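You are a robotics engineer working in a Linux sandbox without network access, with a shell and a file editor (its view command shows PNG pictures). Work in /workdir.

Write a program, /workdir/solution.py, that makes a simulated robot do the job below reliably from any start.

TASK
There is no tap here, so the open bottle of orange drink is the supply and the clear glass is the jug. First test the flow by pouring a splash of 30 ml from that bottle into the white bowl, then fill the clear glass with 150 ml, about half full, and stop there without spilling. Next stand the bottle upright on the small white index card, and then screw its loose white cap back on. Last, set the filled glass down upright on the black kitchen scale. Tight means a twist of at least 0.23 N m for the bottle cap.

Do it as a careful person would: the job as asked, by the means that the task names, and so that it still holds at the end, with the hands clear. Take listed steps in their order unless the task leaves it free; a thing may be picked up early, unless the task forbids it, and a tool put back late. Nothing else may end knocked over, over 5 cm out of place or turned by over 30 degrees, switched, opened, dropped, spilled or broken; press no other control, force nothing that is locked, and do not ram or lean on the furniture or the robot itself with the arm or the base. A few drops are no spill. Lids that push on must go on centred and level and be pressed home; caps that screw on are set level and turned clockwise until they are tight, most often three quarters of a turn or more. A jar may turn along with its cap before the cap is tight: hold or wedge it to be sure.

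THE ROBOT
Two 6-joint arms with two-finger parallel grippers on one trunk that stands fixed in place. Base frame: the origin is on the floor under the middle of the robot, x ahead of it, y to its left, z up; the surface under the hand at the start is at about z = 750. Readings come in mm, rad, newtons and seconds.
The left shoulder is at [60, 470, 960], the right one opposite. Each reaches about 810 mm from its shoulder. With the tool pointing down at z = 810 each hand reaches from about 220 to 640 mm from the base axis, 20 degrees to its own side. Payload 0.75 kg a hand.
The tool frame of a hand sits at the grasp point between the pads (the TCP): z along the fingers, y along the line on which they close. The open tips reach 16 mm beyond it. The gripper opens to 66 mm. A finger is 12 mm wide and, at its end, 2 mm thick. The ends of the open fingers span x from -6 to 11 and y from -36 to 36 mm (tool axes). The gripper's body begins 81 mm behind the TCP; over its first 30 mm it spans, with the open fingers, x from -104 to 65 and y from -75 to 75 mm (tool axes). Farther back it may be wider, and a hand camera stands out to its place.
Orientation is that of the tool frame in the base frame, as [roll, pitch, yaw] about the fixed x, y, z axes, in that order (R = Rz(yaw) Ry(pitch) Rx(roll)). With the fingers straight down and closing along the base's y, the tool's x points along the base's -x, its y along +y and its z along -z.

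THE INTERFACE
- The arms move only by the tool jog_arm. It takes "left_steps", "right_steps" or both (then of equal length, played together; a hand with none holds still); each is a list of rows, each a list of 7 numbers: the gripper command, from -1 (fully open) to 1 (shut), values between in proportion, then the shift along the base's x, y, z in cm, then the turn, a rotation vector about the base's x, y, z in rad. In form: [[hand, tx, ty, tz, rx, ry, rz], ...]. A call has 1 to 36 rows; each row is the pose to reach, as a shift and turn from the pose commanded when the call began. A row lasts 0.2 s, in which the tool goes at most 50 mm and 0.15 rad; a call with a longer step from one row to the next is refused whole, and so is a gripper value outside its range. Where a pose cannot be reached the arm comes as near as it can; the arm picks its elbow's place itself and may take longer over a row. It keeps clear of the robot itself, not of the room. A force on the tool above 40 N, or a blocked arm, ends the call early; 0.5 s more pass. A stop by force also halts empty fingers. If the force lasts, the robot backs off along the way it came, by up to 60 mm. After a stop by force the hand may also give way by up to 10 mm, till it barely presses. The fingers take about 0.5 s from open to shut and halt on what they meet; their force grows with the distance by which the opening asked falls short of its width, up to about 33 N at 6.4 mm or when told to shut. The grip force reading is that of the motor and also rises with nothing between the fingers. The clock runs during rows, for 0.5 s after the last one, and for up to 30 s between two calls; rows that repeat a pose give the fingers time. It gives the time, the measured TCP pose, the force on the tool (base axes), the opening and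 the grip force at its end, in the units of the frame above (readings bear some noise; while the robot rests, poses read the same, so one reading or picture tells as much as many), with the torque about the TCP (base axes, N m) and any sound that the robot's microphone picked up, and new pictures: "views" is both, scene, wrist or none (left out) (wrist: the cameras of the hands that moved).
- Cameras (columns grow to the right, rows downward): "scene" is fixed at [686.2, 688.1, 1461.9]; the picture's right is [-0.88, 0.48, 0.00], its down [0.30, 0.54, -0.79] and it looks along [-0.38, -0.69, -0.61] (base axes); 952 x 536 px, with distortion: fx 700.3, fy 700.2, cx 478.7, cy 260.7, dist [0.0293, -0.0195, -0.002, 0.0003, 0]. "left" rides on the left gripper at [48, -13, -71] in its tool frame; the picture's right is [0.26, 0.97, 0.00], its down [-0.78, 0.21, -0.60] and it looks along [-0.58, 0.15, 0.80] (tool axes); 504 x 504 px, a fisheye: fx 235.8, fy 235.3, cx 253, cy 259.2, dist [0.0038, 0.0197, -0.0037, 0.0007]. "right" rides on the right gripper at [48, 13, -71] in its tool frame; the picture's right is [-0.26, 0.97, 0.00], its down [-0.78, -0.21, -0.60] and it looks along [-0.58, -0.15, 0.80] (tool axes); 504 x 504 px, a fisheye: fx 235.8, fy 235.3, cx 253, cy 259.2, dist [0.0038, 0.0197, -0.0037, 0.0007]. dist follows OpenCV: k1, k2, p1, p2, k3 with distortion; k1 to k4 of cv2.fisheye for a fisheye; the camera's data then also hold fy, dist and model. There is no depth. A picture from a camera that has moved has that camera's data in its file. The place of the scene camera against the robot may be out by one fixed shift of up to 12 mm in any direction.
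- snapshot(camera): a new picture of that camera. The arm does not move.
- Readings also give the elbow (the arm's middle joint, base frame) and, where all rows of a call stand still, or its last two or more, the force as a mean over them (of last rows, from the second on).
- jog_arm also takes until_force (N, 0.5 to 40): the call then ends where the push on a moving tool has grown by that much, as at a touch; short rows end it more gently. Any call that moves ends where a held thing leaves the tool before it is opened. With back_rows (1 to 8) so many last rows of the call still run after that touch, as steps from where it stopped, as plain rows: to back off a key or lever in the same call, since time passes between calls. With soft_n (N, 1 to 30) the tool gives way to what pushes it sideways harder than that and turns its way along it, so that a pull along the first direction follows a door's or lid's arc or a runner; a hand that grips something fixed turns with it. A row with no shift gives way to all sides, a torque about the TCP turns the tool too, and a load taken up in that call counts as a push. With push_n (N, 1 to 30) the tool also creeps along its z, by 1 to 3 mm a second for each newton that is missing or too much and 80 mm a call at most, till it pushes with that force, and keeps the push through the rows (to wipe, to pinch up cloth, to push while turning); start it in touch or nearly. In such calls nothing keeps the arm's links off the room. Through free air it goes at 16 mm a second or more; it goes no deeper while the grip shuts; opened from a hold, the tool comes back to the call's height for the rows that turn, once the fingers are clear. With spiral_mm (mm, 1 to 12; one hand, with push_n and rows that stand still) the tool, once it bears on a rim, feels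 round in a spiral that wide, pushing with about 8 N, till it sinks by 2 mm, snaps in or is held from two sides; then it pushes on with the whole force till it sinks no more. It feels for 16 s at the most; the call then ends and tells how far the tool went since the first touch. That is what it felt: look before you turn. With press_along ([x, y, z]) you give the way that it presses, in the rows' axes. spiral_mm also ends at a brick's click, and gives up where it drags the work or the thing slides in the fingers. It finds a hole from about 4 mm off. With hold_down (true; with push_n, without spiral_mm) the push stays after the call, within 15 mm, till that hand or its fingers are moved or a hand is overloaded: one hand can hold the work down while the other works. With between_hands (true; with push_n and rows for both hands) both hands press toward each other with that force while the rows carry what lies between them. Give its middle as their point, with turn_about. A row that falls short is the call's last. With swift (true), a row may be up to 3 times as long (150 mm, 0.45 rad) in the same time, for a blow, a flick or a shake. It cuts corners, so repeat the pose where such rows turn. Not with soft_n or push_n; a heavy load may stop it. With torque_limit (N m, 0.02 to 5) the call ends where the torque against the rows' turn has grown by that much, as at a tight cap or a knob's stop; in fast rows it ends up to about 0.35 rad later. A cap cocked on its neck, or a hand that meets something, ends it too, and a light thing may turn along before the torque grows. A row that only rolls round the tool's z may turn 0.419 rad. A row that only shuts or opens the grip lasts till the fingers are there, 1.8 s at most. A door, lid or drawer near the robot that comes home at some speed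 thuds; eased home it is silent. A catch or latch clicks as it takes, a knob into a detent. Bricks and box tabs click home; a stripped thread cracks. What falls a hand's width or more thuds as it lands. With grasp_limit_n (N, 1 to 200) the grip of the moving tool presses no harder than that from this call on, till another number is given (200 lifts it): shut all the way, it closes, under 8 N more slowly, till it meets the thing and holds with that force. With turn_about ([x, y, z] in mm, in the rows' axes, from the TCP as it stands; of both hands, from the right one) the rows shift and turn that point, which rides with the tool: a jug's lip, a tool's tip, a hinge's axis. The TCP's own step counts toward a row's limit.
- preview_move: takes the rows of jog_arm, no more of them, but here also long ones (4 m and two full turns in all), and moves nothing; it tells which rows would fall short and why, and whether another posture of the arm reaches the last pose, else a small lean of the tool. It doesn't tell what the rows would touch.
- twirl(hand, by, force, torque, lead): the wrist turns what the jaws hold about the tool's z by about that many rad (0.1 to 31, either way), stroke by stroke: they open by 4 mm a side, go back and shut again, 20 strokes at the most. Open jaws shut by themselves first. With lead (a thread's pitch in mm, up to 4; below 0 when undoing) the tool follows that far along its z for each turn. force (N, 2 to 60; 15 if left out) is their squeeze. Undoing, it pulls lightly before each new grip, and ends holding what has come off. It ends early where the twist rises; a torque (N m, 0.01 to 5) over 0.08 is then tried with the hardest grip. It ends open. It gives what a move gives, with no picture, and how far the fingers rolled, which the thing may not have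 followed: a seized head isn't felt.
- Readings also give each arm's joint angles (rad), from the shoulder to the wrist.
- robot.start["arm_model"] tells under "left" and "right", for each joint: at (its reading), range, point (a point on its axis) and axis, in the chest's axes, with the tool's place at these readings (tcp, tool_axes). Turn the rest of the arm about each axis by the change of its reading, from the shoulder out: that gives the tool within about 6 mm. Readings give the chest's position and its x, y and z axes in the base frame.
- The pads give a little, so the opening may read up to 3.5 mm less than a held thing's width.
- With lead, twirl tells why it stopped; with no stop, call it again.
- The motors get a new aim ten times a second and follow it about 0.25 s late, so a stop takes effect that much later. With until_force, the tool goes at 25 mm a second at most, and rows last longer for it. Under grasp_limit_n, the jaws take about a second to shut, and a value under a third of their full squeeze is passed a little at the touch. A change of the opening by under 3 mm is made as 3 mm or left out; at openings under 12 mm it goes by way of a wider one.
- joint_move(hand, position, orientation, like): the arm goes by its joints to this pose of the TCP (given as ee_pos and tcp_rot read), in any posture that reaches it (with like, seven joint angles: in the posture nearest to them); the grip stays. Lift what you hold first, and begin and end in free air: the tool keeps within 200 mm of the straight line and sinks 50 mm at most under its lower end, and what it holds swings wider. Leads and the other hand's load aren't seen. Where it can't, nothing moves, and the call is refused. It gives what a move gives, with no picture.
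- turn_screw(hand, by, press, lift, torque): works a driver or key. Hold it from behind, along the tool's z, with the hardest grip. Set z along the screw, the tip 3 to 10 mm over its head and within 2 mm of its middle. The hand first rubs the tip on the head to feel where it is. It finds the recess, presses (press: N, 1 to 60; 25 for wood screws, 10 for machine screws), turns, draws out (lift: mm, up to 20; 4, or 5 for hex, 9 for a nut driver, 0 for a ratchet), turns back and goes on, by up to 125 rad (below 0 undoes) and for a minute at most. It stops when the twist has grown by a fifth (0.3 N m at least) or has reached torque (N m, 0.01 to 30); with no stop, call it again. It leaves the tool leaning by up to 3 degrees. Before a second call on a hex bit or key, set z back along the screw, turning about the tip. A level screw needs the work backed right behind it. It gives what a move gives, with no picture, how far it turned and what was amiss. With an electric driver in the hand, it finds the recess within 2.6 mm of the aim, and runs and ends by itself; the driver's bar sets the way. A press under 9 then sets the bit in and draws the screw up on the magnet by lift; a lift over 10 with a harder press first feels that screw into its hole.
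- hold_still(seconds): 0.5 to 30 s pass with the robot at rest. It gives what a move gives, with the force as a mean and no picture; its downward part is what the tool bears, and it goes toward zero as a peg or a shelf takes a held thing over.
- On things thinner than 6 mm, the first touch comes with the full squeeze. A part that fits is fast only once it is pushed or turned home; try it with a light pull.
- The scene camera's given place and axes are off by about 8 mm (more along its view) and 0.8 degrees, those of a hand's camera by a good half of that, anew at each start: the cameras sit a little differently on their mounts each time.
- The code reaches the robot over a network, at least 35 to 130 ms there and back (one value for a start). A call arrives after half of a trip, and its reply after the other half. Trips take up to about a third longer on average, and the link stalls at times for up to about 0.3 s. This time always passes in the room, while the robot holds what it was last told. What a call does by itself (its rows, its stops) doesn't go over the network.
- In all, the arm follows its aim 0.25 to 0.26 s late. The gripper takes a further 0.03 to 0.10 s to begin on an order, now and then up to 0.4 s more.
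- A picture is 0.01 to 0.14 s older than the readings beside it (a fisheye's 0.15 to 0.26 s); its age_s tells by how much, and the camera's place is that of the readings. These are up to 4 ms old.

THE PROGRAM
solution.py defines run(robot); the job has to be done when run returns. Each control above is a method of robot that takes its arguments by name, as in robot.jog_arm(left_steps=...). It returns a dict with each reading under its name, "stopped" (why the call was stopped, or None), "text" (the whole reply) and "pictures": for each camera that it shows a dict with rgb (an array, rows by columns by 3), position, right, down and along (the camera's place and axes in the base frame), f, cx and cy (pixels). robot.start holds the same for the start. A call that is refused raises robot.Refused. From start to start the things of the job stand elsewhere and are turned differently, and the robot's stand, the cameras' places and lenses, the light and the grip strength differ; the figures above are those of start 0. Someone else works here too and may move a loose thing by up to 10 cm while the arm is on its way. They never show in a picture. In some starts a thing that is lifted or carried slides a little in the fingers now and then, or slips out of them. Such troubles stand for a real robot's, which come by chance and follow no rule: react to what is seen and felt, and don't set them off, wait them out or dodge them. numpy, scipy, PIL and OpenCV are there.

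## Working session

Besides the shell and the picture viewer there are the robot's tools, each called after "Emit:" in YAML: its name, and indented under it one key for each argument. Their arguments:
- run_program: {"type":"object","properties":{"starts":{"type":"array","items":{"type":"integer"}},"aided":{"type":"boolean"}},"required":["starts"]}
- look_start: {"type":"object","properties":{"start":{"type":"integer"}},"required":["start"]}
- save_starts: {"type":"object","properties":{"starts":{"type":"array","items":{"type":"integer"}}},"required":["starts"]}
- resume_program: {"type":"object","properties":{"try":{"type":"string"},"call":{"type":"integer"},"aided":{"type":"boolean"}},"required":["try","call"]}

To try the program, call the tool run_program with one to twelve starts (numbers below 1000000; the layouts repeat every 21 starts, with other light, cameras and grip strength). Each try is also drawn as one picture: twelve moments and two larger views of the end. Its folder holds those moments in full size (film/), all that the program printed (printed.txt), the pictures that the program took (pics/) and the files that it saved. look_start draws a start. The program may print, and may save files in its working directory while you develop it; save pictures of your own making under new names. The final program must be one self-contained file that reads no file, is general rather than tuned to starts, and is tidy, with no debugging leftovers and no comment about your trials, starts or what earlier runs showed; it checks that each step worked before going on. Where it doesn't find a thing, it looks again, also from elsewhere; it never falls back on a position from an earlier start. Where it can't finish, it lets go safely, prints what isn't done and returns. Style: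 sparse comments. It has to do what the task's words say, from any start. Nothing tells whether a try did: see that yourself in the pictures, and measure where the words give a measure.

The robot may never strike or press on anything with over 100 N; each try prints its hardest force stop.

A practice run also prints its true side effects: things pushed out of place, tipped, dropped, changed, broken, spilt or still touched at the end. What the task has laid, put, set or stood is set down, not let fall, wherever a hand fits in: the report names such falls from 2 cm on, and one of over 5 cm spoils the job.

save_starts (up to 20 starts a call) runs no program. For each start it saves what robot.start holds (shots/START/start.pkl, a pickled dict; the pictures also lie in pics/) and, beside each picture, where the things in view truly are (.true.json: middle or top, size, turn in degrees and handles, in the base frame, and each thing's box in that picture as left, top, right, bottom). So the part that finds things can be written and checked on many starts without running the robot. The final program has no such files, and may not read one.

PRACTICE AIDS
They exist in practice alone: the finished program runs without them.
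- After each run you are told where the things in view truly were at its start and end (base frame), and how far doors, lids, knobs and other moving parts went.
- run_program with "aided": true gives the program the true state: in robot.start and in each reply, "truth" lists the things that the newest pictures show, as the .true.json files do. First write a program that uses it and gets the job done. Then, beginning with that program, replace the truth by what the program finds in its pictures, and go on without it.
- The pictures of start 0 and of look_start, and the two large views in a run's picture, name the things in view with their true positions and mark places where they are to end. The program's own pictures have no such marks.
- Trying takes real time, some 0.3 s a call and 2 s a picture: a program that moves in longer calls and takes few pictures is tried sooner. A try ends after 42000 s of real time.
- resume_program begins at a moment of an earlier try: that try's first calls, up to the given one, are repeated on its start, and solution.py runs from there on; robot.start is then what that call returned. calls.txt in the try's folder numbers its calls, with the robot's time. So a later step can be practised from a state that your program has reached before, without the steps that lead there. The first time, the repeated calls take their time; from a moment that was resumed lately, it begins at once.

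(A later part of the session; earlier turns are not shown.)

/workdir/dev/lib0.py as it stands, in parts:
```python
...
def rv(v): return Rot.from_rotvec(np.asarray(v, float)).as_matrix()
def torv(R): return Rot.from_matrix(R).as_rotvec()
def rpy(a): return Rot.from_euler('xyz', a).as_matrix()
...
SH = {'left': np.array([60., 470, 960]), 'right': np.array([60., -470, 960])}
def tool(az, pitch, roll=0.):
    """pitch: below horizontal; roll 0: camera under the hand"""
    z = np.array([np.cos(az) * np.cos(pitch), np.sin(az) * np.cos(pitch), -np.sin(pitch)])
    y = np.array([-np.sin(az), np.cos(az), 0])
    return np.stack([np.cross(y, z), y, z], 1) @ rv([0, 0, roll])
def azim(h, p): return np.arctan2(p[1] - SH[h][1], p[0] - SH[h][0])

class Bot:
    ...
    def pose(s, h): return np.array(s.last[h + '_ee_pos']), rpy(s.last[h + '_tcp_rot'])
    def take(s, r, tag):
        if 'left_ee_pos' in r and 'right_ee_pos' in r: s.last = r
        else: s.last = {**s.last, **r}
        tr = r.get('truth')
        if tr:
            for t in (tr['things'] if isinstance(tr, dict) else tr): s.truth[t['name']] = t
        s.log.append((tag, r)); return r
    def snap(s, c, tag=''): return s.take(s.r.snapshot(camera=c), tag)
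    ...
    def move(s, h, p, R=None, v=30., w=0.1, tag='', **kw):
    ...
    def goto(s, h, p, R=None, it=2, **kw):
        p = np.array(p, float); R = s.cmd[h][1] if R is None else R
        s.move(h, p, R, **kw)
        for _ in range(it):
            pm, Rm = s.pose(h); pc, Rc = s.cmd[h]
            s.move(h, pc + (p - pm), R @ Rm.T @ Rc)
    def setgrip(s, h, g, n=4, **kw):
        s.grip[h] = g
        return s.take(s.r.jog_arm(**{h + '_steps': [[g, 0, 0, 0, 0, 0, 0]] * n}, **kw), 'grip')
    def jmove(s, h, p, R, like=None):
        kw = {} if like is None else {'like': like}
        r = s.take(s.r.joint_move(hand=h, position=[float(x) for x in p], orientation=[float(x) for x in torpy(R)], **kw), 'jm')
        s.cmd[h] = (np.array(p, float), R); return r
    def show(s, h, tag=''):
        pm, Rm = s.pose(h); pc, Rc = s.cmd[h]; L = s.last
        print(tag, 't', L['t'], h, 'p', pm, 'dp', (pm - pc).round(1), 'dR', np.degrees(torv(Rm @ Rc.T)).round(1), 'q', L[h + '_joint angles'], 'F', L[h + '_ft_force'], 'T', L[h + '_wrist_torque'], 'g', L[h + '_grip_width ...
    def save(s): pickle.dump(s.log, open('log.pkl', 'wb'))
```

View /workdir/runs/003_start2/film.png

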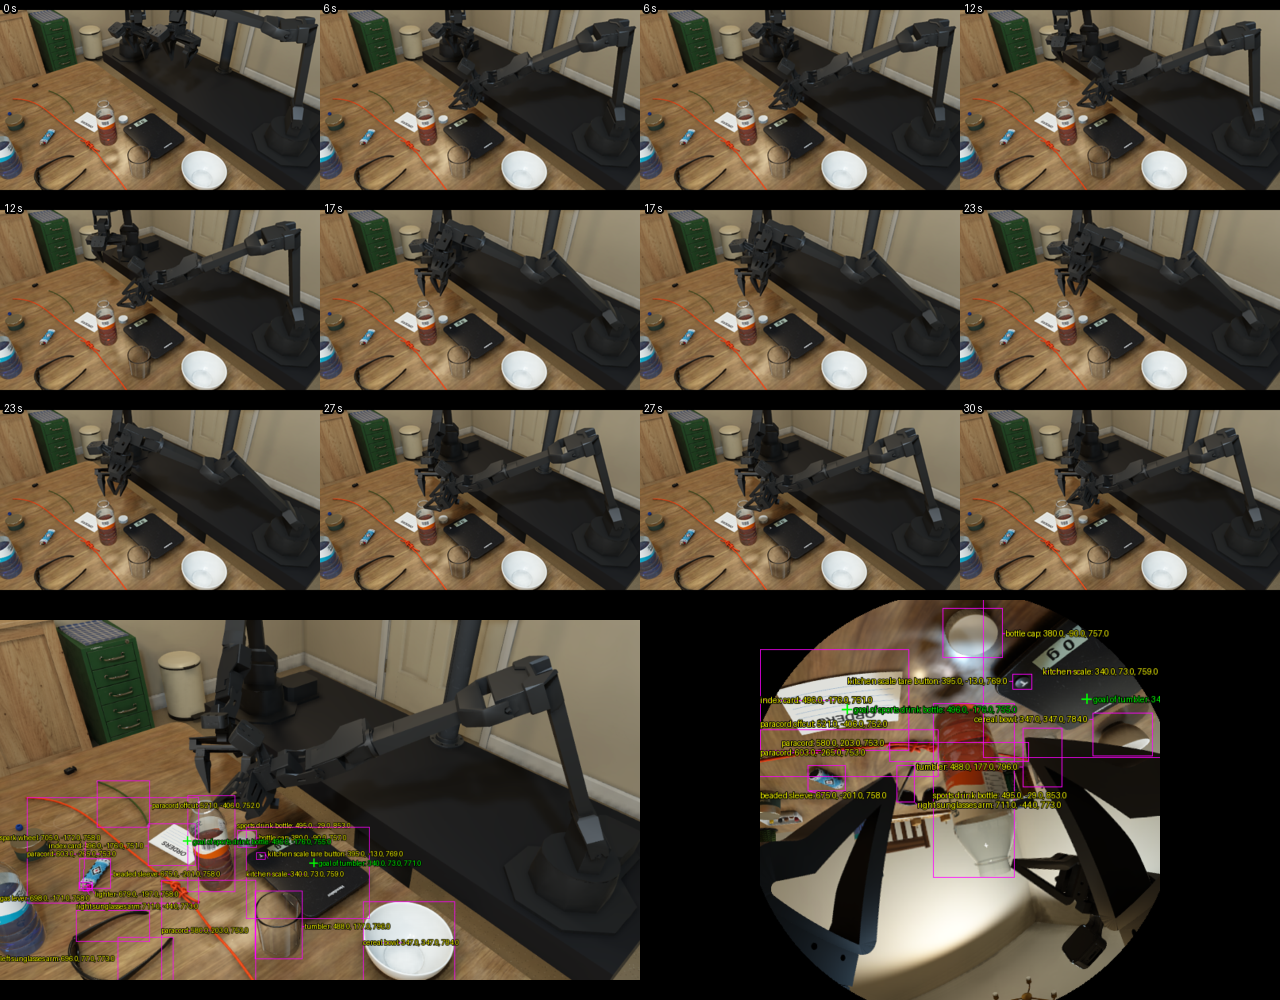

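```bash
cd /workdir; cat >> dev/lib0.py <<'E'

SGN = {'left': -1., 'right': 1.}
def Ry(a): return rv([0, a, 0])
def Rz(a): return rv([0, 0, a])
LO = np.array([-3.05, -1.81, 0, .035, -3.05, -1.83, -2.96]); HI = np.array([3.05, 1.22, 0, 3.1, 3.05, 2.19, 2.96])
def fk(h, q):
    s = SGN[h]; A = Rz(s * q[0]); B = A @ Ry(q[1] + q[3])
    e = SH[h] + A @ Ry(q[1]) @ [60, 0, 300]; w = e + B @ [0, 0, 300]
    R = B @ Rz(s * q[4]) @ Ry(q[5]) @ Rz(s * q[6])
    return w + R[:, 2] * 199.7, R, w, e
def ik(h, p, R, branch):
    s = SGN[h]; w = np.array(p) - R[:, 2] * 199.7 - SH[h]
    a = np.arctan2(w[1], w[0]); r = np.hypot(w[0], w[1]); d = np.hypot(r, w[2]); U = np.hypot(60, 300); o = np.arctan2(60, 300)
    c = (d * d - U * U - 300 ** 2) / (2 * U * 300)
    if abs(c) > 1: return None
    e = np.arccos(c); q2 = np.arctan2(r, w[2]) - np.arctan2(300 * np.sin(e), U + 300 * c) - o; q4 = e + o
    M = (Rz(a) @ Ry(q2 + q4)).T @ R
    q6 = branch * np.arccos(np.clip(M[2, 2], -1, 1))
    r1 = np.arctan2(branch * M[1, 2], branch * M[0, 2]); r2 = np.arctan2(branch * M[2, 1], -branch * M[2, 0])
    return np.array([s * a, q2, 0, q4, s * r1, q6, s * r2])
def _jm(s, h, p, R, br):
    q = ik(h, p, R, br); return s.jmove(h, p, R, like=[float(x) for x in q])
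Bot.jm = _jm
def _goto(s, h, p, R=None, it=2, **kw):
    p = np.array(p, float); R = s.cmd[h][1] if R is None else R
    s.move(h, p, R, **kw)
    for _ in range(it):
        pm, Rm = s.pose(h); pc, Rc = s.cmd[h]
        if np.linalg.norm(p - pm) > 25: print('far off'); return
        s.move(h, pc + (p - pm), R @ Rm.T @ Rc)
Bot.goto = _goto
E
cat > dev/e1.py <<'E'
def run(robot):
    b = Bot(robot)
    B = np.array(b.truth['sports drink bottle']['centre']); G = np.array(b.truth['tumbler']['centre'])
    az = azim('left', B); d = np.array([np.cos(az), np.sin(az), 0])
    N = np.array([B[0], B[1], 930.])
    r = b.jm('left', N - d * 120 + [0, 0, 80], tool(az, 0), -1); print(r['text'][-300:]); b.show('left'); b.snap('left', 'a')
    b.move('left', N - d * 100, tool(az, 0)); b.show('left'); r = b.snap('left', 'b')
    b.goto('left', N - d * 60, tool(az, 0)); b.show('left'); b.snap('left', 'c')
    az2 = azim('right', B); d2 = np.array([np.cos(az2), np.sin(az2), 0])
    b.jm('right', N - d2 * 120 + [0, 0, 60], tool(az2, 0.3), -1); b.show('right')
    b.move('right', N - d2 * 80 + [0, 0, -10], tool(az2, 0.3)); b.show('right'); b.snap('right', 'd')
    b.goto('left', N - d * 30, tool(az, 0)); b.show('left'); b.snap('left', 'e'); b.snap('right', 'f')
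    b.goto('left', N, tool(az, 0)); b.show('left'); b.snap('left', 'g'); b.snap('right', 'h'); b.snap('scene', 'i')
    b.setgrip('left', 1.); b.show('left'); b.snap('left', 'g'); b.snap('right', 'h')
    b.save()
E
cat dev/lib0.py dev/e1.py > solution.py
cat > dev/mont.py <<'E'
import sys,cv2,numpy as np,glob,os
# usage: mont.py out scale cols files...
out,sc,cols=sys.argv[1],float(sys.argv[2]),int(sys.argv[3])
ims=[]
for f in sys.argv[4:]:
    im=cv2.imread(f); h=int(504*sc); im=cv2.resize(im,(int(im.shape[1]*h/im.shape[0]),h),interpolation=cv2.INTER_CUBIC if sc>1 else cv2.INTER_AREA)
    cv2.putText(im,os.path.basename(f)[:-4],(5,20),0,.6,(0,255,255),2); ims.append(im)
rows=[np.hstack(ims[i:i+cols]) for i in range(0,len(ims),cols)]
W=max(r.shape[1] for r in rows)
cv2.imwrite(out,np.vstack([np.pad(r,((0,0),(0,W-r.shape[1]),(0,0))) for r in rows]))
E
```

```text
(no output)
```

Emit:
run_program:
  starts: [2]
  aided: true

```text
start 2: the program ran to its end; ended at 21 s after 25 calls; force stops 0; side effects: orange drink is still touched; picture: runs/004_start2/film.png
truly, at the start (base frame, mm): sports drink bottle middle [493.0, -27.0, 852.0], turned 30.0 degrees; cereal bowl middle [347.0, 347.0, 784.0], turned -168.0 degrees; tumbler middle [488.0, 177.0, 796.0], turned -16.0 degrees; index card middle [496.0, -176.0, 751.0], turned -75.0 degrees; kitchen scale middle [340.0, 73.0, 759.0], turned 0.0 degrees; bottle cap middle [380.0, -90.0, 757.0], turned -90.0 degrees; kitchen scale tare button middle [395.0, -13.0, 769.0], slid to -0.0 (shut 0.0, open 2.0)
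truly, at the end (base frame, mm): sports drink bottle middle [491.0, -30.0, 853.0], turned 29.0 degrees; cereal bowl middle [347.0, 347.0, 784.0], turned -168.0 degrees; tumbler middle [488.0, 177.0, 796.0], turned -16.0 degrees; index card middle [496.0, -176.0, 751.0], turned -75.0 degrees; kitchen scale middle [340.0, 73.0, 759.0], turned 0.0 degrees; kitchen scale tare button middle [395.0, -13.0, 769.0], slid to -0.0 (shut 0.0, open 2.0); right sunglasses arm middle [711.0, -44.0, 773.0], turned to 0.0 degrees (shut 0.0, open 90.0); paracord middle [603.0, -265.0, 753.0]; left sunglasses arm middle [696.0, 77.0, 773.0], turned to -0.0 degrees (shut 0.0, open 82.0); beaded sleeve middle [675.0, -201.0, 758.0], turned 130.0 degrees; lighter middle [679.0, -197.0, 758.0], turned 130.0 degrees; gas lever middle [698.0, -171.0, 758.0], slid to -0.0 (shut 0.0, open 3.0); paracord middle [580.0, 203.0, 753.0]; spark wheel middle [705.0, -172.0, 758.0], turned to 0.0 degrees (shut 0.0, open 360.0); sunglasses middle [770.0, 26.0, 771.0], turned -82.0 degrees; bottle cap middle [833.0, -117.0, 950.0], turned -110.0 degrees
truly, parts that move: kitchen scale tare button slides from 0 (shut) to 2 (open) mm: -0 at the start, -0 to -0 on the way, -0 at the end; salt dial turns from 0 (shut) to 90 (open) degrees: 0 at the start, 0 to 0 on the way, 0 at the end; pepper dial turns from 0 (shut) to 90 (open) degrees: 90 at the start, 90 to 90 on the way, 90 at the end; left sunglasses arm turns from 0 (shut) to 82 (open) degrees: -0 at the start, -0 to -0 on the way, -0 at the end; right sunglasses arm turns from 0 (shut) to 90 (open) degrees: 0 at the start, 0 to 0 on the way, 0 at the end; gas lever slides from 0 (shut) to 3 (open) mm: -0 at the start, -0 to -0 on the way, -0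 at the end; spark wheel turns from 0 (shut) to 360 (open) degrees: 0 at the start, 0 to 0 on the way, 0 at the end
solution.py:89: UserWarning: Gimbal lock detected. Setting third angle to zero since it is not possible to uniquely determine all angles.
  q = ik(h, p, R, br); return s.jmove(h, p, R, like=[float(x) for x in q])
, 4.5, 2.1]
right_wrist_torque: [-0.08, -0.02, -0.02]
right_grip_width: 66.0
right_grip_force: 0.1
right_joint angles: [1.065, 0.354, 0.0, 1.091, 0.0, 1.707, 1.063]
right_elbow: [138.0, -329.7, 1221.2]
chest position: [-0.2, 0.0, 960.1]
chest axes: [[1.0, 0.0, 0.0], [0.0, 1.0, 0.0], [0.0, 0.0, 1.0]]
 t 3.7 left p [ 413.3   61.7 1007.9] dp [-0.9 -1.8 -2.1] dR [ 0.3  0.5 -0.2] q [0.857, 0.276, 0.0, 2.131, 0.0, -0.824, 0.002] F [1.9, -4.8, 7.0] T [0.34, 0.33, 0.0] g 66.0 0.1
 t 5.1 left p [426.2  51.4 921.2] dp [-1.1  3.  -8.8] dR [1.2 1.  0. ] q [0.85, 0.543, 0.0, 2.073, -0.005, -1.016, 0.002] F [-8.2, 8.3, 7.2] T [0.34, 0.27, -0.03] g 66.0 0.1
 t 8.2 left p [455.3  17.3 929.4] dp [ 0.3  3.8 -9.3] dR [ 1.2  0.8 -0. ] q [0.852, 0.616, 0.0, 1.883, -0.002, -0.927, -0.002] F [-3.9, 6.4, 3.7] T [0.12, 0.06, -0.12] g 66.0 0.0
 t 11.6 right p [ 409.7 -111.5  971.3] dp [  0.6   1.3 -18.7] dR [-1.8  1.6  0.1] q [0.798, 0.134, 0.0, 2.215, -0.002, -0.436, -0.002] F [10.4, 12.3, -5.2] T [-0.29, 0.37, -0.07] g 66.0 0.2
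 t 12.9 right p [434.2 -87.9 912.9] dp [-2.9 -3.7 -7.1] dR [-1.  1.  0.] q [0.794, 0.377, 0.0, 2.122, -0.007, -0.602, 0.003] F [-7.8, -9.7, 6.1] T [-0.31, 0.25, 0.07] g 66.0 0.0
 t 15.6 left p [474.2  -5.2 926.9] dp [ -1.5   2.1 -16.3] dR [ 1.5  1.2 -0.1] q [0.853, 0.681, 0.0, 1.751, -0.002, -0.853, 0.002] F [-6.4, 5.8, 2.1] T [0.25, 0.18, 0.07] g 66.0 0.0
 t 18.5 left p [494.2 -25.8 924.6] dp [  0.5   4.9 -17. ] dR [1.5 1.1 0.4] q [0.853, 0.747, 0.0, 1.611, 0.007, -0.775, 0.0] F [-7.3, 11.7, 4.8] T [0.34, 0.31, 0.03] g 66.0 0.1
 t 20.7 left p [494.7 -26.7 926.6] dp [  1.   4. -15.] dR [1.1 1.1 0.4] q [0.853, 0.747, 0.0, 1.606, 0.007, -0.775, 0.003] F [-7.7, 11.8, 3.2] T [-0.26, -0.3, -0.07] g 49.8 30.8
```

```bash
cd /workdir; ls runs/004_start2/pics | grep png; P=runs/004_start2/pics; python3 dev/mont.py view/a.jpg 1.3 3 $(ls $P/*.png | grep -v scene | tail -n +3 | head -9)
```

```text
000_left.png
000_right.png
000_scene.png
002_left.png
005_left.png
009_left.png
013_right.png
017_left.png
018_right.png
023_left.png
024_right.png
025_scene.png
027_left.png
028_right.png
```

View /workdir/view/a.jpg

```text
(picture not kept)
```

```bash
cd /workdir; cat > dev/cam.py <<'E'
import numpy as np,cv2,json,pickle
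def load(f):
    p=json.load(open(f[:-4]+'.json')); p={k:(np.array(v,float) if isinstance(v,list) else v) for k,v in p.items()}
    p['rgb']=cv2.imread(f)[:,:,::-1].copy(); return p
def axes(p): return np.stack([p['right'],p['down'],p['along']],1)
def projc(p,X):
    d=p['dist']
    if p['model']=='fisheye':
        r=np.hypot(X[...,0],X[...,1])+1e-9; t=np.arctan2(r,X[...,2]); t2=t*t
        k=t*(1+t2*(d[0]+t2*(d[1]+t2*(d[2]+t2*d[3]))))/r
        return np.stack([p['cx']+p['f']*k*X[...,0],p['cy']+p['fy']*k*X[...,1]],-1)
    x,y=X[...,0]/X[...,2],X[...,1]/X[...,2]; r2=x*x+y*y; k=1+r2*(d[0]+r2*(d[1]+r2*d[4]))
    return np.stack([p['cx']+p['f']*(x*k+2*d[2]*x*y+d[3]*(r2+2*x*x)),p['cy']+p['fy']*(y*k+d[2]*(r2+2*y*y)+2*d[3]*x*y)],-1)
def proj(p,P): return projc(p,(np.asarray(P,float)-p['position'])@axes(p))
def rayc(p,uv):
    uv=np.asarray(uv,float); x=(uv[...,0]-p['cx'])/p['f']; y=(uv[...,1]-p['cy'])/p['fy']; d=p['dist']
    if p['model']=='fisheye':
        r=np.hypot(x,y)+1e-9; t=r.copy()
        for _ in range(10):
            t2=t*t; t=r/(1+t2*(d[0]+t2*(d[1]+t2*(d[2]+t2*d[3]))))
        return np.stack([np.sin(t)*x/r,np.sin(t)*y/r,np.cos(t)],-1)
    a,b=x.copy(),y.copy()
    for _ in range(8):
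        r2=a*a+b*b; k=1+r2*(d[0]+r2*(d[1]+r2*d[4])); a,b=(x-2*d[2]*a*b-d[3]*(r2+2*a*a))/k,(y-d[2]*(r2+2*b*b)-2*d[3]*a*b)/k
    v=np.stack([a,b,np.ones_like(a)],-1); return v/np.linalg.norm(v,axis=-1,keepdims=True)
def ray(p,uv): return rayc(p,uv)@axes(p).T
def plane(p,O,U,V,w,h):
    u,v=np.meshgrid(np.arange(w),np.arange(h)); P=np.array(O)+u[...,None]*np.array(U)+v[...,None]*np.array(V)
    m=proj(p,P).astype(np.float32); return cv2.remap(p['rgb'],m[...,0],m[...,1],cv2.INTER_CUBIC)
def side(p,C,half=60,z0=740,z1=970,s=4):
    d=np.array([C[0],C[1],0])-p['position']*[1,1,0]; D=np.linalg.norm(d); d/=D; r=np.array([d[1],-d[0],0])
    im=plane(p,np.array([C[0],C[1],z1])-r*half,r/s,[0,0,-1/s],int(2*half*s),int((z1-z0)*s))[:,:,::-1].copy()
    for z in range(z0,z1,10):
        y=int((z1-z)*s); cv2.line(im,(0,y),(15,y),(0,255,255)); cv2.putText(im,str(z),(16,y+4),0,.4,(0,255,255))
    for x in range(-half,half,10): cv2.line(im,(int((x+half)*s),0),(int((x+half)*s),15),(0,255,255))
    return im,D
E
cat > dev/t1.py <<'E'
import sys; sys.path.insert(0,'dev')
from cam import *
ims=[]
for f in ['004_start2/pics/013_right','004_start2/pics/005_left','004_start2/pics/009_left','004_start2/pics/000_scene']:
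    p=load('runs/'+f+'.png'); im,D=side(p,[493,-27],s=4.5); print(D,p['position']); ims.append(im)
cv2.imwrite('view/a.jpg',np.hstack(ims[:3]))
E
python3 dev/t1.py
```

```text
167.61103782269234 [ 367.5 -138.1  889.1]
175.08655002598002 [370.3  97.9 873.7]
129.48146585515627 [400.3  63.4 881.1]
740.5939845826457 [ 813.4  640.7 1488.8]
```

View /workdir/view/a.jpg

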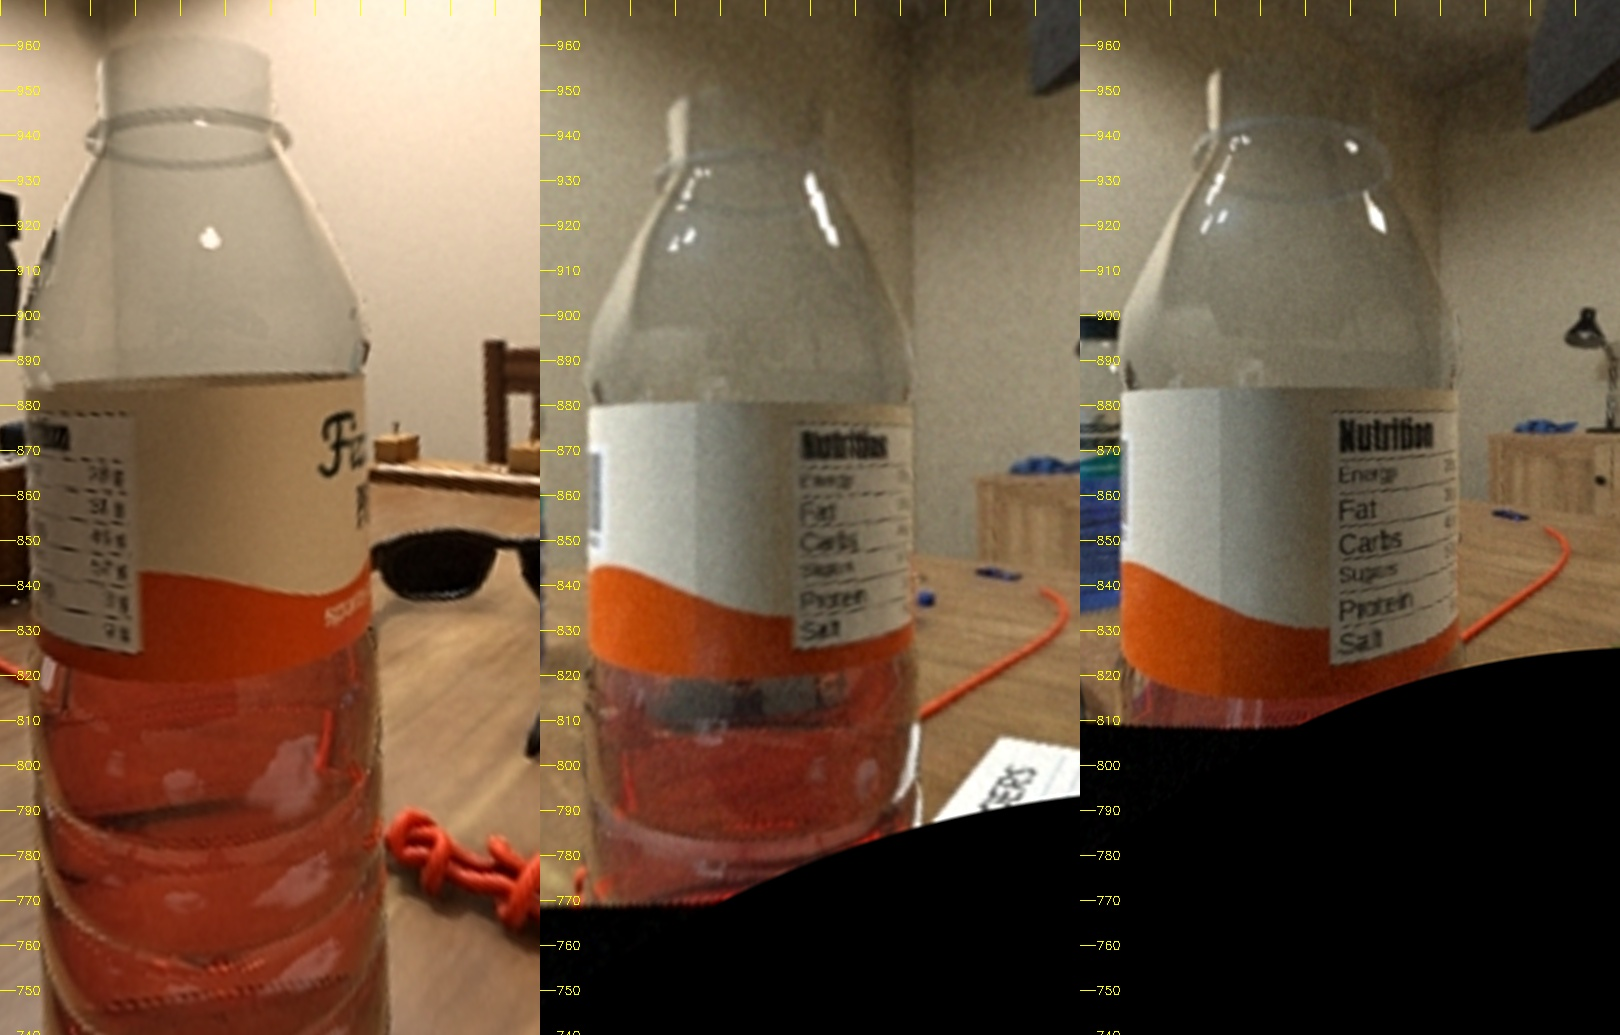

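```bash
cd /workdir; cat >> dev/lib0.py <<'E'
def _qm(s, h):
    q = np.array(s.last[h + '_joint angles']); q2 = ik(h, *s.pose(h), np.sign(q[5]))
    return q2 if q2 is not None and np.abs(q2 - q).max() < .01 else q
Bot.qm = _qm
def _qrows(s, h, qs, **kw):
    p0, R0 = s.cmd[h]; rows = []
    for q in qs:
        p, R = fk(h, q)[:2]; rows.append([float(x) for x in (s.grip[h], *((p - p0) / 10), *torv(R @ R0.T))])
    r = s.take(s.r.jog_arm(**{h + '_steps': rows}, **kw), 'q'); s.cmd[h] = (p, R)
    if r['stopped']: print('STOPPED', r['stopped'])
    return r
Bot.qrows = _qrows
E
cat > dev/e2.py <<'E'
def run(robot):
    b = Bot(robot); out = []
    B = np.array(b.truth['sports drink bottle']['centre'])
    for h, P, pitch, br in (('left', [B[0], B[1], 1030.], 0.02, -1), ('left', [400, 200, 900], np.pi / 2, 1), ('right', [B[0] - 60, B[1] - 100, 1000.], np.pi / 2, 1)):
        az = azim(h, P); R = tool(az, pitch)
        b.jm(h, P, R, br); q0 = ik(h, P, R, br); data = []
        for u in [0] + list(range(1, 9)) + list(range(7, -9, -1)) + list(range(-7, 9)) + [8, 8, 0, 0]:
            q = q0 + u * np.array([1, 1, 0, 1, 2, 2, 2]) * 0.004
            b.qrows(h, [q]); data.append((q, b.qm(h), b.last[h + '_joint angles'], b.last[h + '_ft_force'], b.last[h + '_wrist_torque']))
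        out.append(data)
    pickle.dump(out, open('fr.pkl', 'wb'))
E
cat dev/lib0.py dev/e2.py > solution.py
```

```text
(no output)
```

Emit:
run_program:
  starts: [2,4]
  aided: true

```text
start 2: the program crashed; ended at 42 s after 45 calls; force stops 0; side effects: none; picture: runs/005_start2/film.png
truly, at the start (base frame, mm): sports drink bottle middle [493.0, -27.0, 852.0], turned 30.0 degrees; cereal bowl middle [347.0, 347.0, 784.0], turned -168.0 degrees; tumbler middle [488.0, 177.0, 796.0], turned -16.0 degrees; index card middle [496.0, -176.0, 751.0], turned -75.0 degrees; kitchen scale middle [340.0, 73.0, 759.0], turned 0.0 degrees; bottle cap middle [380.0, -90.0, 757.0], turned -90.0 degrees; kitchen scale tare button middle [395.0, -13.0, 769.0], slid to -0.0 (shut 0.0, open 2.0)
truly, at the end (base frame, mm): sports drink bottle middle [493.0, -27.0, 852.0], turned 30.0 degrees; cereal bowl middle [347.0, 347.0, 784.0], turned -168.0 degrees; tumbler middle [488.0, 177.0, 796.0], turned -16.0 degrees; index card middle [496.0, -176.0, 751.0], turned -75.0 degrees; kitchen scale middle [340.0, 73.0, 759.0], turned 0.0 degrees; kitchen scale tare button middle [395.0, -13.0, 769.0], slid to -0.0 (shut 0.0, open 2.0); bottle cap middle [380.0, -90.0, 757.0], turned -90.0 degrees; right sunglasses arm middle [711.0, -44.0, 773.0], turned to 0.0 degrees (shut 0.0, open 90.0); left sunglasses arm middle [696.0, 77.0, 773.0], turned to -0.0 degrees (shut 0.0, open 82.0); beaded sleeve middle [675.0, -201.0, 758.0], turned 130.0 degrees; lighter middle [679.0, -197.0, 758.0], turned 130.0 degrees; gas lever middle [698.0, -171.0, 758.0], slid to -0.0 (shut 0.0, open 3.0); paracord middle [580.0, 203.0, 753.0]; spark wheel middle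 [705.0, -172.0, 758.0], turned to 0.0 degrees (shut 0.0, open 360.0); paracord middle [603.0, -265.0, 753.0]; shaker lid middle [656.0, 248.0, 831.0], turned -70.0 degrees
truly, parts that move: kitchen scale tare button slides from 0 (shut) to 2 (open) mm: -0 at the start, -0 to -0 on the way, -0 at the end; right sunglasses arm turns from 0 (shut) to 90 (open) degrees: 0 at the start, 0 to 0 on the way, 0 at the end; left sunglasses arm turns from 0 (shut) to 82 (open) degrees: -0 at the start, -0 to -0 on the way, -0 at the end; gas lever slides from 0 (shut) to 3 (open) mm: -0 at the start, -0 to -0 on the way, -0 at the end; spark wheel turns from 0 (shut) to 360 (open) degrees: 0 at the start, 0 to 0 on the way, 0 at the end; salt dial turns from 0 (shut) to 90 (open) degrees: 0 at the start, 0 to 0 on the way, 0 at the end
Traceback (most recent call last):
  File "solution.py", line 119, in run
    b.qrows(h, [q]); data.append((q, b.qm(h), b.last[h + '_joint angles'], b.last[h + '_ft_force'], b.last[h + '_wrist_torque']))
    ~~~~~~~^^^^^^^^
  File "solution.py", line 107, in _qrows
    r = s.take(s.r.jog_arm(**{h + '_steps': rows}, **kw), 'q'); s.cmd[h] = (p, R)
               ~~~~~~~~~~~^^^^^^^^^^^^^^^^^^^^^^^^^^^^^^
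Refused: row 1 steps farther than a row can; nothing moved

start 4: the program crashed; ended at 39 s after 45 calls; force stops 0; side effects: none; picture: runs/005_start4/film.png
truly, at the start (base frame, mm): sports drink bottle middle [561.0, -68.0, 852.0], turned 3.0 degrees; cereal bowl middle [474.0, 212.0, 784.0], turned -2.0 degrees; tumbler middle [552.0, 79.0, 796.0], turned -87.0 degrees; index card middle [545.0, -216.0, 751.0], turned 94.0 degrees; kitchen scale middle [365.0, 20.0, 759.0], turned -90.0 degrees; kitchen scale tare button middle [279.0, -35.0, 769.0], slid to -0.0 (shut 0.0, open 2.0); bottle cap middle [430.0, -140.0, 757.0], turned -90.0 degrees
truly, at the end (base frame, mm): sports drink bottle middle [561.0, -68.0, 852.0], turned 3.0 degrees; cereal bowl middle [474.0, 212.0, 784.0], turned -2.0 degrees; tumbler middle [552.0, 79.0, 796.0], turned -87.0 degrees; index card middle [545.0, -216.0, 751.0], turned 94.0 degrees; kitchen scale middle [365.0, 20.0, 759.0], turned -90.0 degrees; bottle cap middle [430.0, -140.0, 757.0], turned -90.0 degrees; right sunglasses arm middle [761.0, -94.0, 773.0], turned to 0.0 degrees (shut 0.0, open 90.0); left sunglasses arm middle [746.0, 27.0, 773.0], turned to -0.0 degrees (shut 0.0, open 82.0); paracord middle [630.0, 153.0, 753.0]; kitchen scale tare button middle [279.0, -35.0, 769.0], slid to -0.0 (shut 0.0, open 2.0); beaded sleeve middle [725.0, -251.0, 758.0], turned 130.0 degrees; lighter middle [729.0, -247.0, 758.0], turned 130.0 degrees; spark wheel middle [755.0, -222.0, 758.0], turned to 0.0 degrees (shut 0.0, open 360.0); shaker lid middle [706.0, 198.0, 831.0], turned -70.0 degrees; salt dial middle [707.0, 198.0, 830.0], turned to 0.0 degrees (shut 0.0, open 90.0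); sunglasses middle [820.0, -24.0, 771.0], turned -82.0 degrees
truly, parts that move: kitchen scale tare button slides from 0 (shut) to 2 (open) mm: -0 at the start, -0 to -0 on the way, -0 at the end; left sunglasses arm turns from 0 (shut) to 82 (open) degrees: -0 at the start, -0 to -0 on the way, -0 at the end; right sunglasses arm turns from 0 (shut) to 90 (open) degrees: 0 at the start, 0 to 0 on the way, 0 at the end; salt dial turns from 0 (shut) to 90 (open) degrees: 0 at the start, 0 to 0 on the way, 0 at the end; pepper dial turns from 0 (shut) to 90 (open) degrees: 90 at the start, 90 to 90 on the way, 90 at the end; spark wheel turns from 0 (shut) to 360 (open) degrees: 0 at the start, 0 to 0 on the way, 0 at the end
Traceback (most recent call last):
  File "solution.py", line 119, in run
    b.qrows(h, [q]); data.append((q, b.qm(h), b.last[h + '_joint angles'], b.last[h + '_ft_force'], b.last[h + '_wrist_torque']))
    ~~~~~~~^^^^^^^^
  File "solution.py", line 107, in _qrows
    r = s.take(s.r.jog_arm(**{h + '_steps': rows}, **kw), 'q'); s.cmd[h] = (p, R)
               ~~~~~~~~~~~^^^^^^^^^^^^^^^^^^^^^^^^^^^^^^
Refused: row 1 steps farther than a row can; nothing moved
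```

```bash
cd /workdir; sed -i 's/\[8, 8, 0, 0\]/[8, 8, 4, 0, 0]/' dev/e2.py; cat dev/lib0.py dev/e2.py > solution.py
```

```text
(no output)
```

Emit:
run_program:
  starts: [2]
  aided: true

```text
start 2: the program ran to its end; ended at 129 s after 141 calls; force stops 0; side effects: none; picture: runs/006_start2/film.png
truly, at the start (base frame, mm): sports drink bottle middle [493.0, -27.0, 852.0], turned 30.0 degrees; cereal bowl middle [347.0, 347.0, 784.0], turned -168.0 degrees; tumbler middle [488.0, 177.0, 796.0], turned -16.0 degrees; index card middle [496.0, -176.0, 751.0], turned -75.0 degrees; kitchen scale middle [340.0, 73.0, 759.0], turned 0.0 degrees; bottle cap middle [380.0, -90.0, 757.0], turned -90.0 degrees; kitchen scale tare button middle [395.0, -13.0, 769.0], slid to -0.0 (shut 0.0, open 2.0)
truly, at the end (base frame, mm): sports drink bottle middle [493.0, -27.0, 852.0], turned 30.0 degrees; cereal bowl middle [347.0, 347.0, 784.0], turned -168.0 degrees; tumbler middle [488.0, 177.0, 796.0], turned -16.0 degrees; index card middle [496.0, -176.0, 751.0], turned -75.0 degrees; kitchen scale middle [340.0, 73.0, 759.0], turned 0.0 degrees; paracord middle [580.0, 203.0, 753.0]; bottle cap middle [380.0, -90.0, 757.0], turned -90.0 degrees; kitchen scale tare button middle [395.0, -13.0, 769.0], slid to -0.0 (shut 0.0, open 2.0); shaker lid middle [626.0, 286.0, 831.0], turned -52.0 degrees; pepper dial middle [626.0, 286.0, 830.0], turned to 90.0 degrees (shut 0.0, open 90.0); pepper shaker middle [626.0, 286.0, 791.0], turned -52.0 degrees; shaker lid middle [656.0, 248.0, 831.0], turned -70.0 degrees; salt dial middle [657.0, 248.0, 830.0], turned to 0.0 degrees (shut 0.0, open 90.0); salt shaker middle [656.0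, 248.0, 791.0], turned -70.0 degrees; paracord middle [603.0, -265.0, 753.0]; beaded sleeve middle [675.0, -201.0, 758.0], turned 130.0 degrees
truly, parts that move: kitchen scale tare button slides from 0 (shut) to 2 (open) mm: -0 at the start, -0 to -0 on the way, -0 at the end; right sunglasses arm turns from 0 (shut) to 90 (open) degrees: 0 at the start, 0 to 0 on the way, 0 at the end; left sunglasses arm turns from 0 (shut) to 82 (open) degrees: -0 at the start, -0 to -0 on the way, -0 at the end; gas lever slides from 0 (shut) to 3 (open) mm: -0 at the start, -0 to -0 on the way, -0 at the end; spark wheel turns from 0 (shut) to 360 (open) degrees: 0 at the start, 0 to 0 on the way, 0 at the end; salt dial turns from 0 (shut) to 90 (open) degrees: 0 at the start, 0 to 0 on the way, 0 at the end; pepper dial turns from 0 (shut) to 90 (open) degrees: 90 at the start, 90 to 90 on the way, 90 at the end
```

```bash
cd /workdir; python3 -c "import matplotlib" ; cat > dev/plot.py <<'E'
import numpy as np,cv2
COL=[(200,0,0),(0,0,220),(0,150,0),(0,140,255),(180,0,180),(150,150,0),(0,0,0),(120,120,120),(255,120,120),(90,200,200)]
def panel(series,title='',w=320,h=260,line=True):
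    im=np.full((h,w,3),255,np.uint8); X=np.concatenate([np.asarray(s[0],float) for s in series]); Y=np.concatenate([np.asarray(s[1],float) for s in series])
    x0,x1,y0,y1=np.nanmin(X),np.nanmax(X)+1e-9,np.nanmin(Y),np.nanmax(Y)+1e-9
    f=lambda x,y:(int(45+(x-x0)/(x1-x0)*(w-55)),int(h-22-(y-y0)/(y1-y0)*(h-42)))
    for k in range(5):
        y=y0+(y1-y0)*k/4; x=x0+(x1-x0)*k/4
        cv2.line(im,f(x0,y),f(x1,y),(225,225,225)); cv2.line(im,f(x,y0),f(x,y1),(225,225,225))
        cv2.putText(im,f'{y:.4g}'[:6],(1,f(x0,y)[1]+4),0,.35,(0,0,0)); cv2.putText(im,f'{x:.4g}'[:6],(f(x,y0)[0]-15,h-6),0,.35,(0,0,0))
    for i,(x,y) in enumerate(series):
        P=[f(a,b) for a,b in zip(x,y) if np.isfinite(a+b)]
        for j,p in enumerate(P):
            cv2.circle(im,p,2,COL[i%10],-1)
            if j and line: cv2.line(im,P[j-1],p,COL[i%10],1,cv2.LINE_AA)
    cv2.putText(im,title,(45,13),0,.45,(0,0,0)); return im
def grid(ps,cols,out):
    while len(ps)%cols: ps.append(np.full_like(ps[0],255))
    cv2.imwrite(out,np.vstack([np.hstack(ps[i:i+cols]) for i in range(0,len(ps),cols)]))
E
cat > dev/t2.py <<'E'
import sys; sys.path.insert(0,'dev')
from plot import *; import pickle
o=pickle.load(open('runs/006_start2/fr.pkl','rb')); ps=[]
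for d in o:
    c=np.array([x[0] for x in d]); m=np.array([x[1] for x in d]); r=np.array([x[2] for x in d]); print(c[0].round(2),np.abs(m-r).max(0).round(4))
    for j in (0,1,3,4,5,6): ps.append(panel([(1000*(c[:,j]-c[0,j]),1000*(m[:,j]-c[0,j]))],f'j{j}',280,240))
grid(ps,6,'view/a.png')
E
python3 dev/t2.py
```

```text
[ 0.85  0.53  0.    1.59 -0.   -0.52  0.  ] [0.0018 0.003  0.     0.0036 0.0084 0.0034 0.0054]
[ 0.67  0.35  0.    1.63  0.    1.15 -0.  ] [0.0012 0.0036 0.     0.0044 0.002  0.0034 0.0031]
[ 0.74  0.55  0.    0.98  0.    1.62 -0.  ] [0.0014 0.0043 0.     0.0074 0.0017 0.0046 0.0025]Traceback (most recent call last):
  File "<string>", line 1, in <module>
    import matplotlib
ModuleNotFoundError: No module named 'matplotlib'
```

View /workdir/view/a.png

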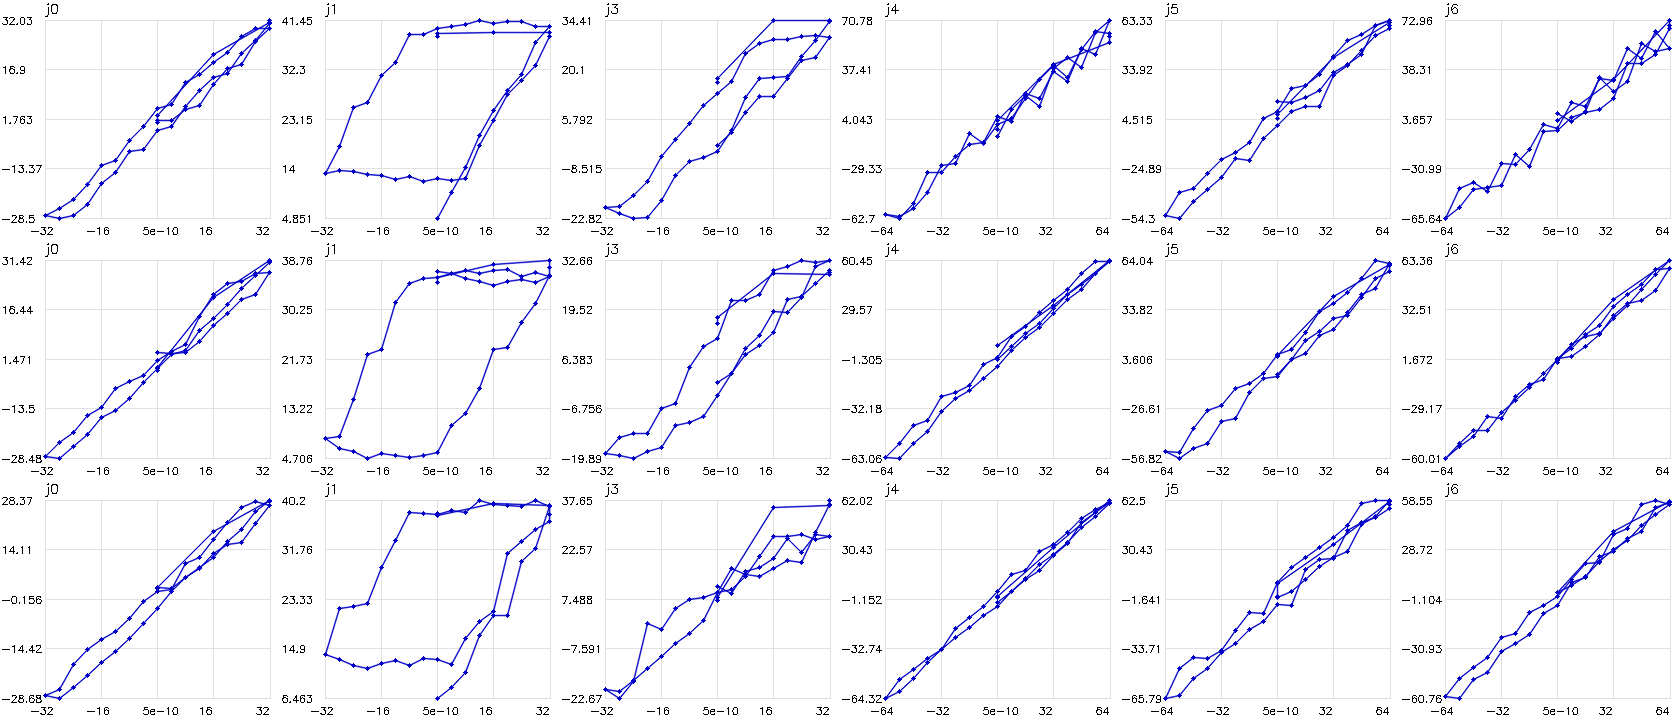

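```bash
cd /workdir; sed -i 's/m=np.array(\[x\[1\] for x in d\])/m=np.array([x[2] for x in d])/' dev/t2.py; sed -i 's/1000\*(m\[:,j\]-c\[0,j\])/1000*(m[:,j]-c[:,j])/' dev/t2.py; python3 dev/t2.py; cat > dev/t3.py <<'E'
import sys; sys.path.insert(0,'dev')
from lib0 import *
for tag,r in pickle.load(open('runs/004_start2/log.pkl','rb')):
    if 'left_ee_pos' in r:
        p,R=fk('left',r['left_joint angles'])[:2]
        print(tag,(np.array(r['left_ee_pos'])-p).round(1),(1000*torv(rpy(r['left_tcp_rot'])@R.T)).round(1),r['left_joint angles'])
E
python3 dev/t3.py
```

```text
[ 0.85  0.53  0.    1.59 -0.   -0.52  0.  ] [0. 0. 0. 0. 0. 0. 0.]
[ 0.67  0.35  0.    1.63  0.    1.15 -0.  ] [0. 0. 0. 0. 0. 0. 0.]
[ 0.74  0.55  0.    0.98  0.    1.62 -0.  ] [0. 0. 0. 0. 0. 0. 0.]
start [-0.2  0.4  0.1] [1.  0.2 0.4] [1.042, 0.183, 0.0, 1.204, 0.0, 1.768, 1.042]
jm [-0.4  0.1  0.7] [-2.3 -0.3 -1.2] [0.857, 0.276, 0.0, 2.131, 0.0, -0.824, 0.002]
 [-0.5  0.1  0.7] [-1.2 -0.8  0.3] [0.85, 0.543, 0.0, 2.073, -0.005, -1.016, 0.002]
 [0.2 0.9 0.1] [-0.8  0.3  1. ] [0.852, 0.611, 0.0, 1.916, -0.005, -0.935, 0.002]
 [-0.2  0.3 -0.3] [-1.  -1.  -0.8] [0.852, 0.614, 0.0, 1.887, -0.003, -0.927, 0.002]
 [-0.7  0.4 -0.4] [0.6 0.4 0.6] [0.852, 0.616, 0.0, 1.883, -0.002, -0.927, -0.002]
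jm [-0.   0.4  1.1] [-3.  -0.7  0.6] [0.853, 0.618, 0.0, 1.883, -0.002, -0.927, -0.002]
 [-0.4  0.6 -0. ] [-0.1  1.8 -0.4] [0.853, 0.618, 0.0, 1.881, -0.002, -0.929, -0.002]
 [-0.4  0.1 -0.2] [-0.4  1.2 -1.4] [0.853, 0.677, 0.0, 1.777, -0.002, -0.864, -0.002]
 [-0.5 -0.   0.7] [-0.9  0.5 -0.5] [0.853, 0.681, 0.0, 1.752, -0.002, -0.853, 0.0]
 [-0.4  0.   0.8] [-2.6 -2.3  1.3] [0.853, 0.681, 0.0, 1.751, -0.002, -0.853, 0.002]
 [-0.1  0.1  0.9] [-1.2 -1.2 -0.6] [0.853, 0.744, 0.0, 1.625, -0.002, -0.789, -0.003]
 [-0.4  0.2  0.1] [-1.1  0.2 -1.4] [0.852, 0.747, 0.0, 1.611, 0.002, -0.773, -0.005]
 [-0.2  0.2  0.2] [-0.4 -0.2 -0.1] [0.853, 0.747, 0.0, 1.611, 0.007, -0.775, 0.0]
grip [-0.4  0.1  0.1] [-1.2  0.   0.1] [0.853, 0.747, 0.0, 1.606, 0.007, -0.775, 0.003]
```

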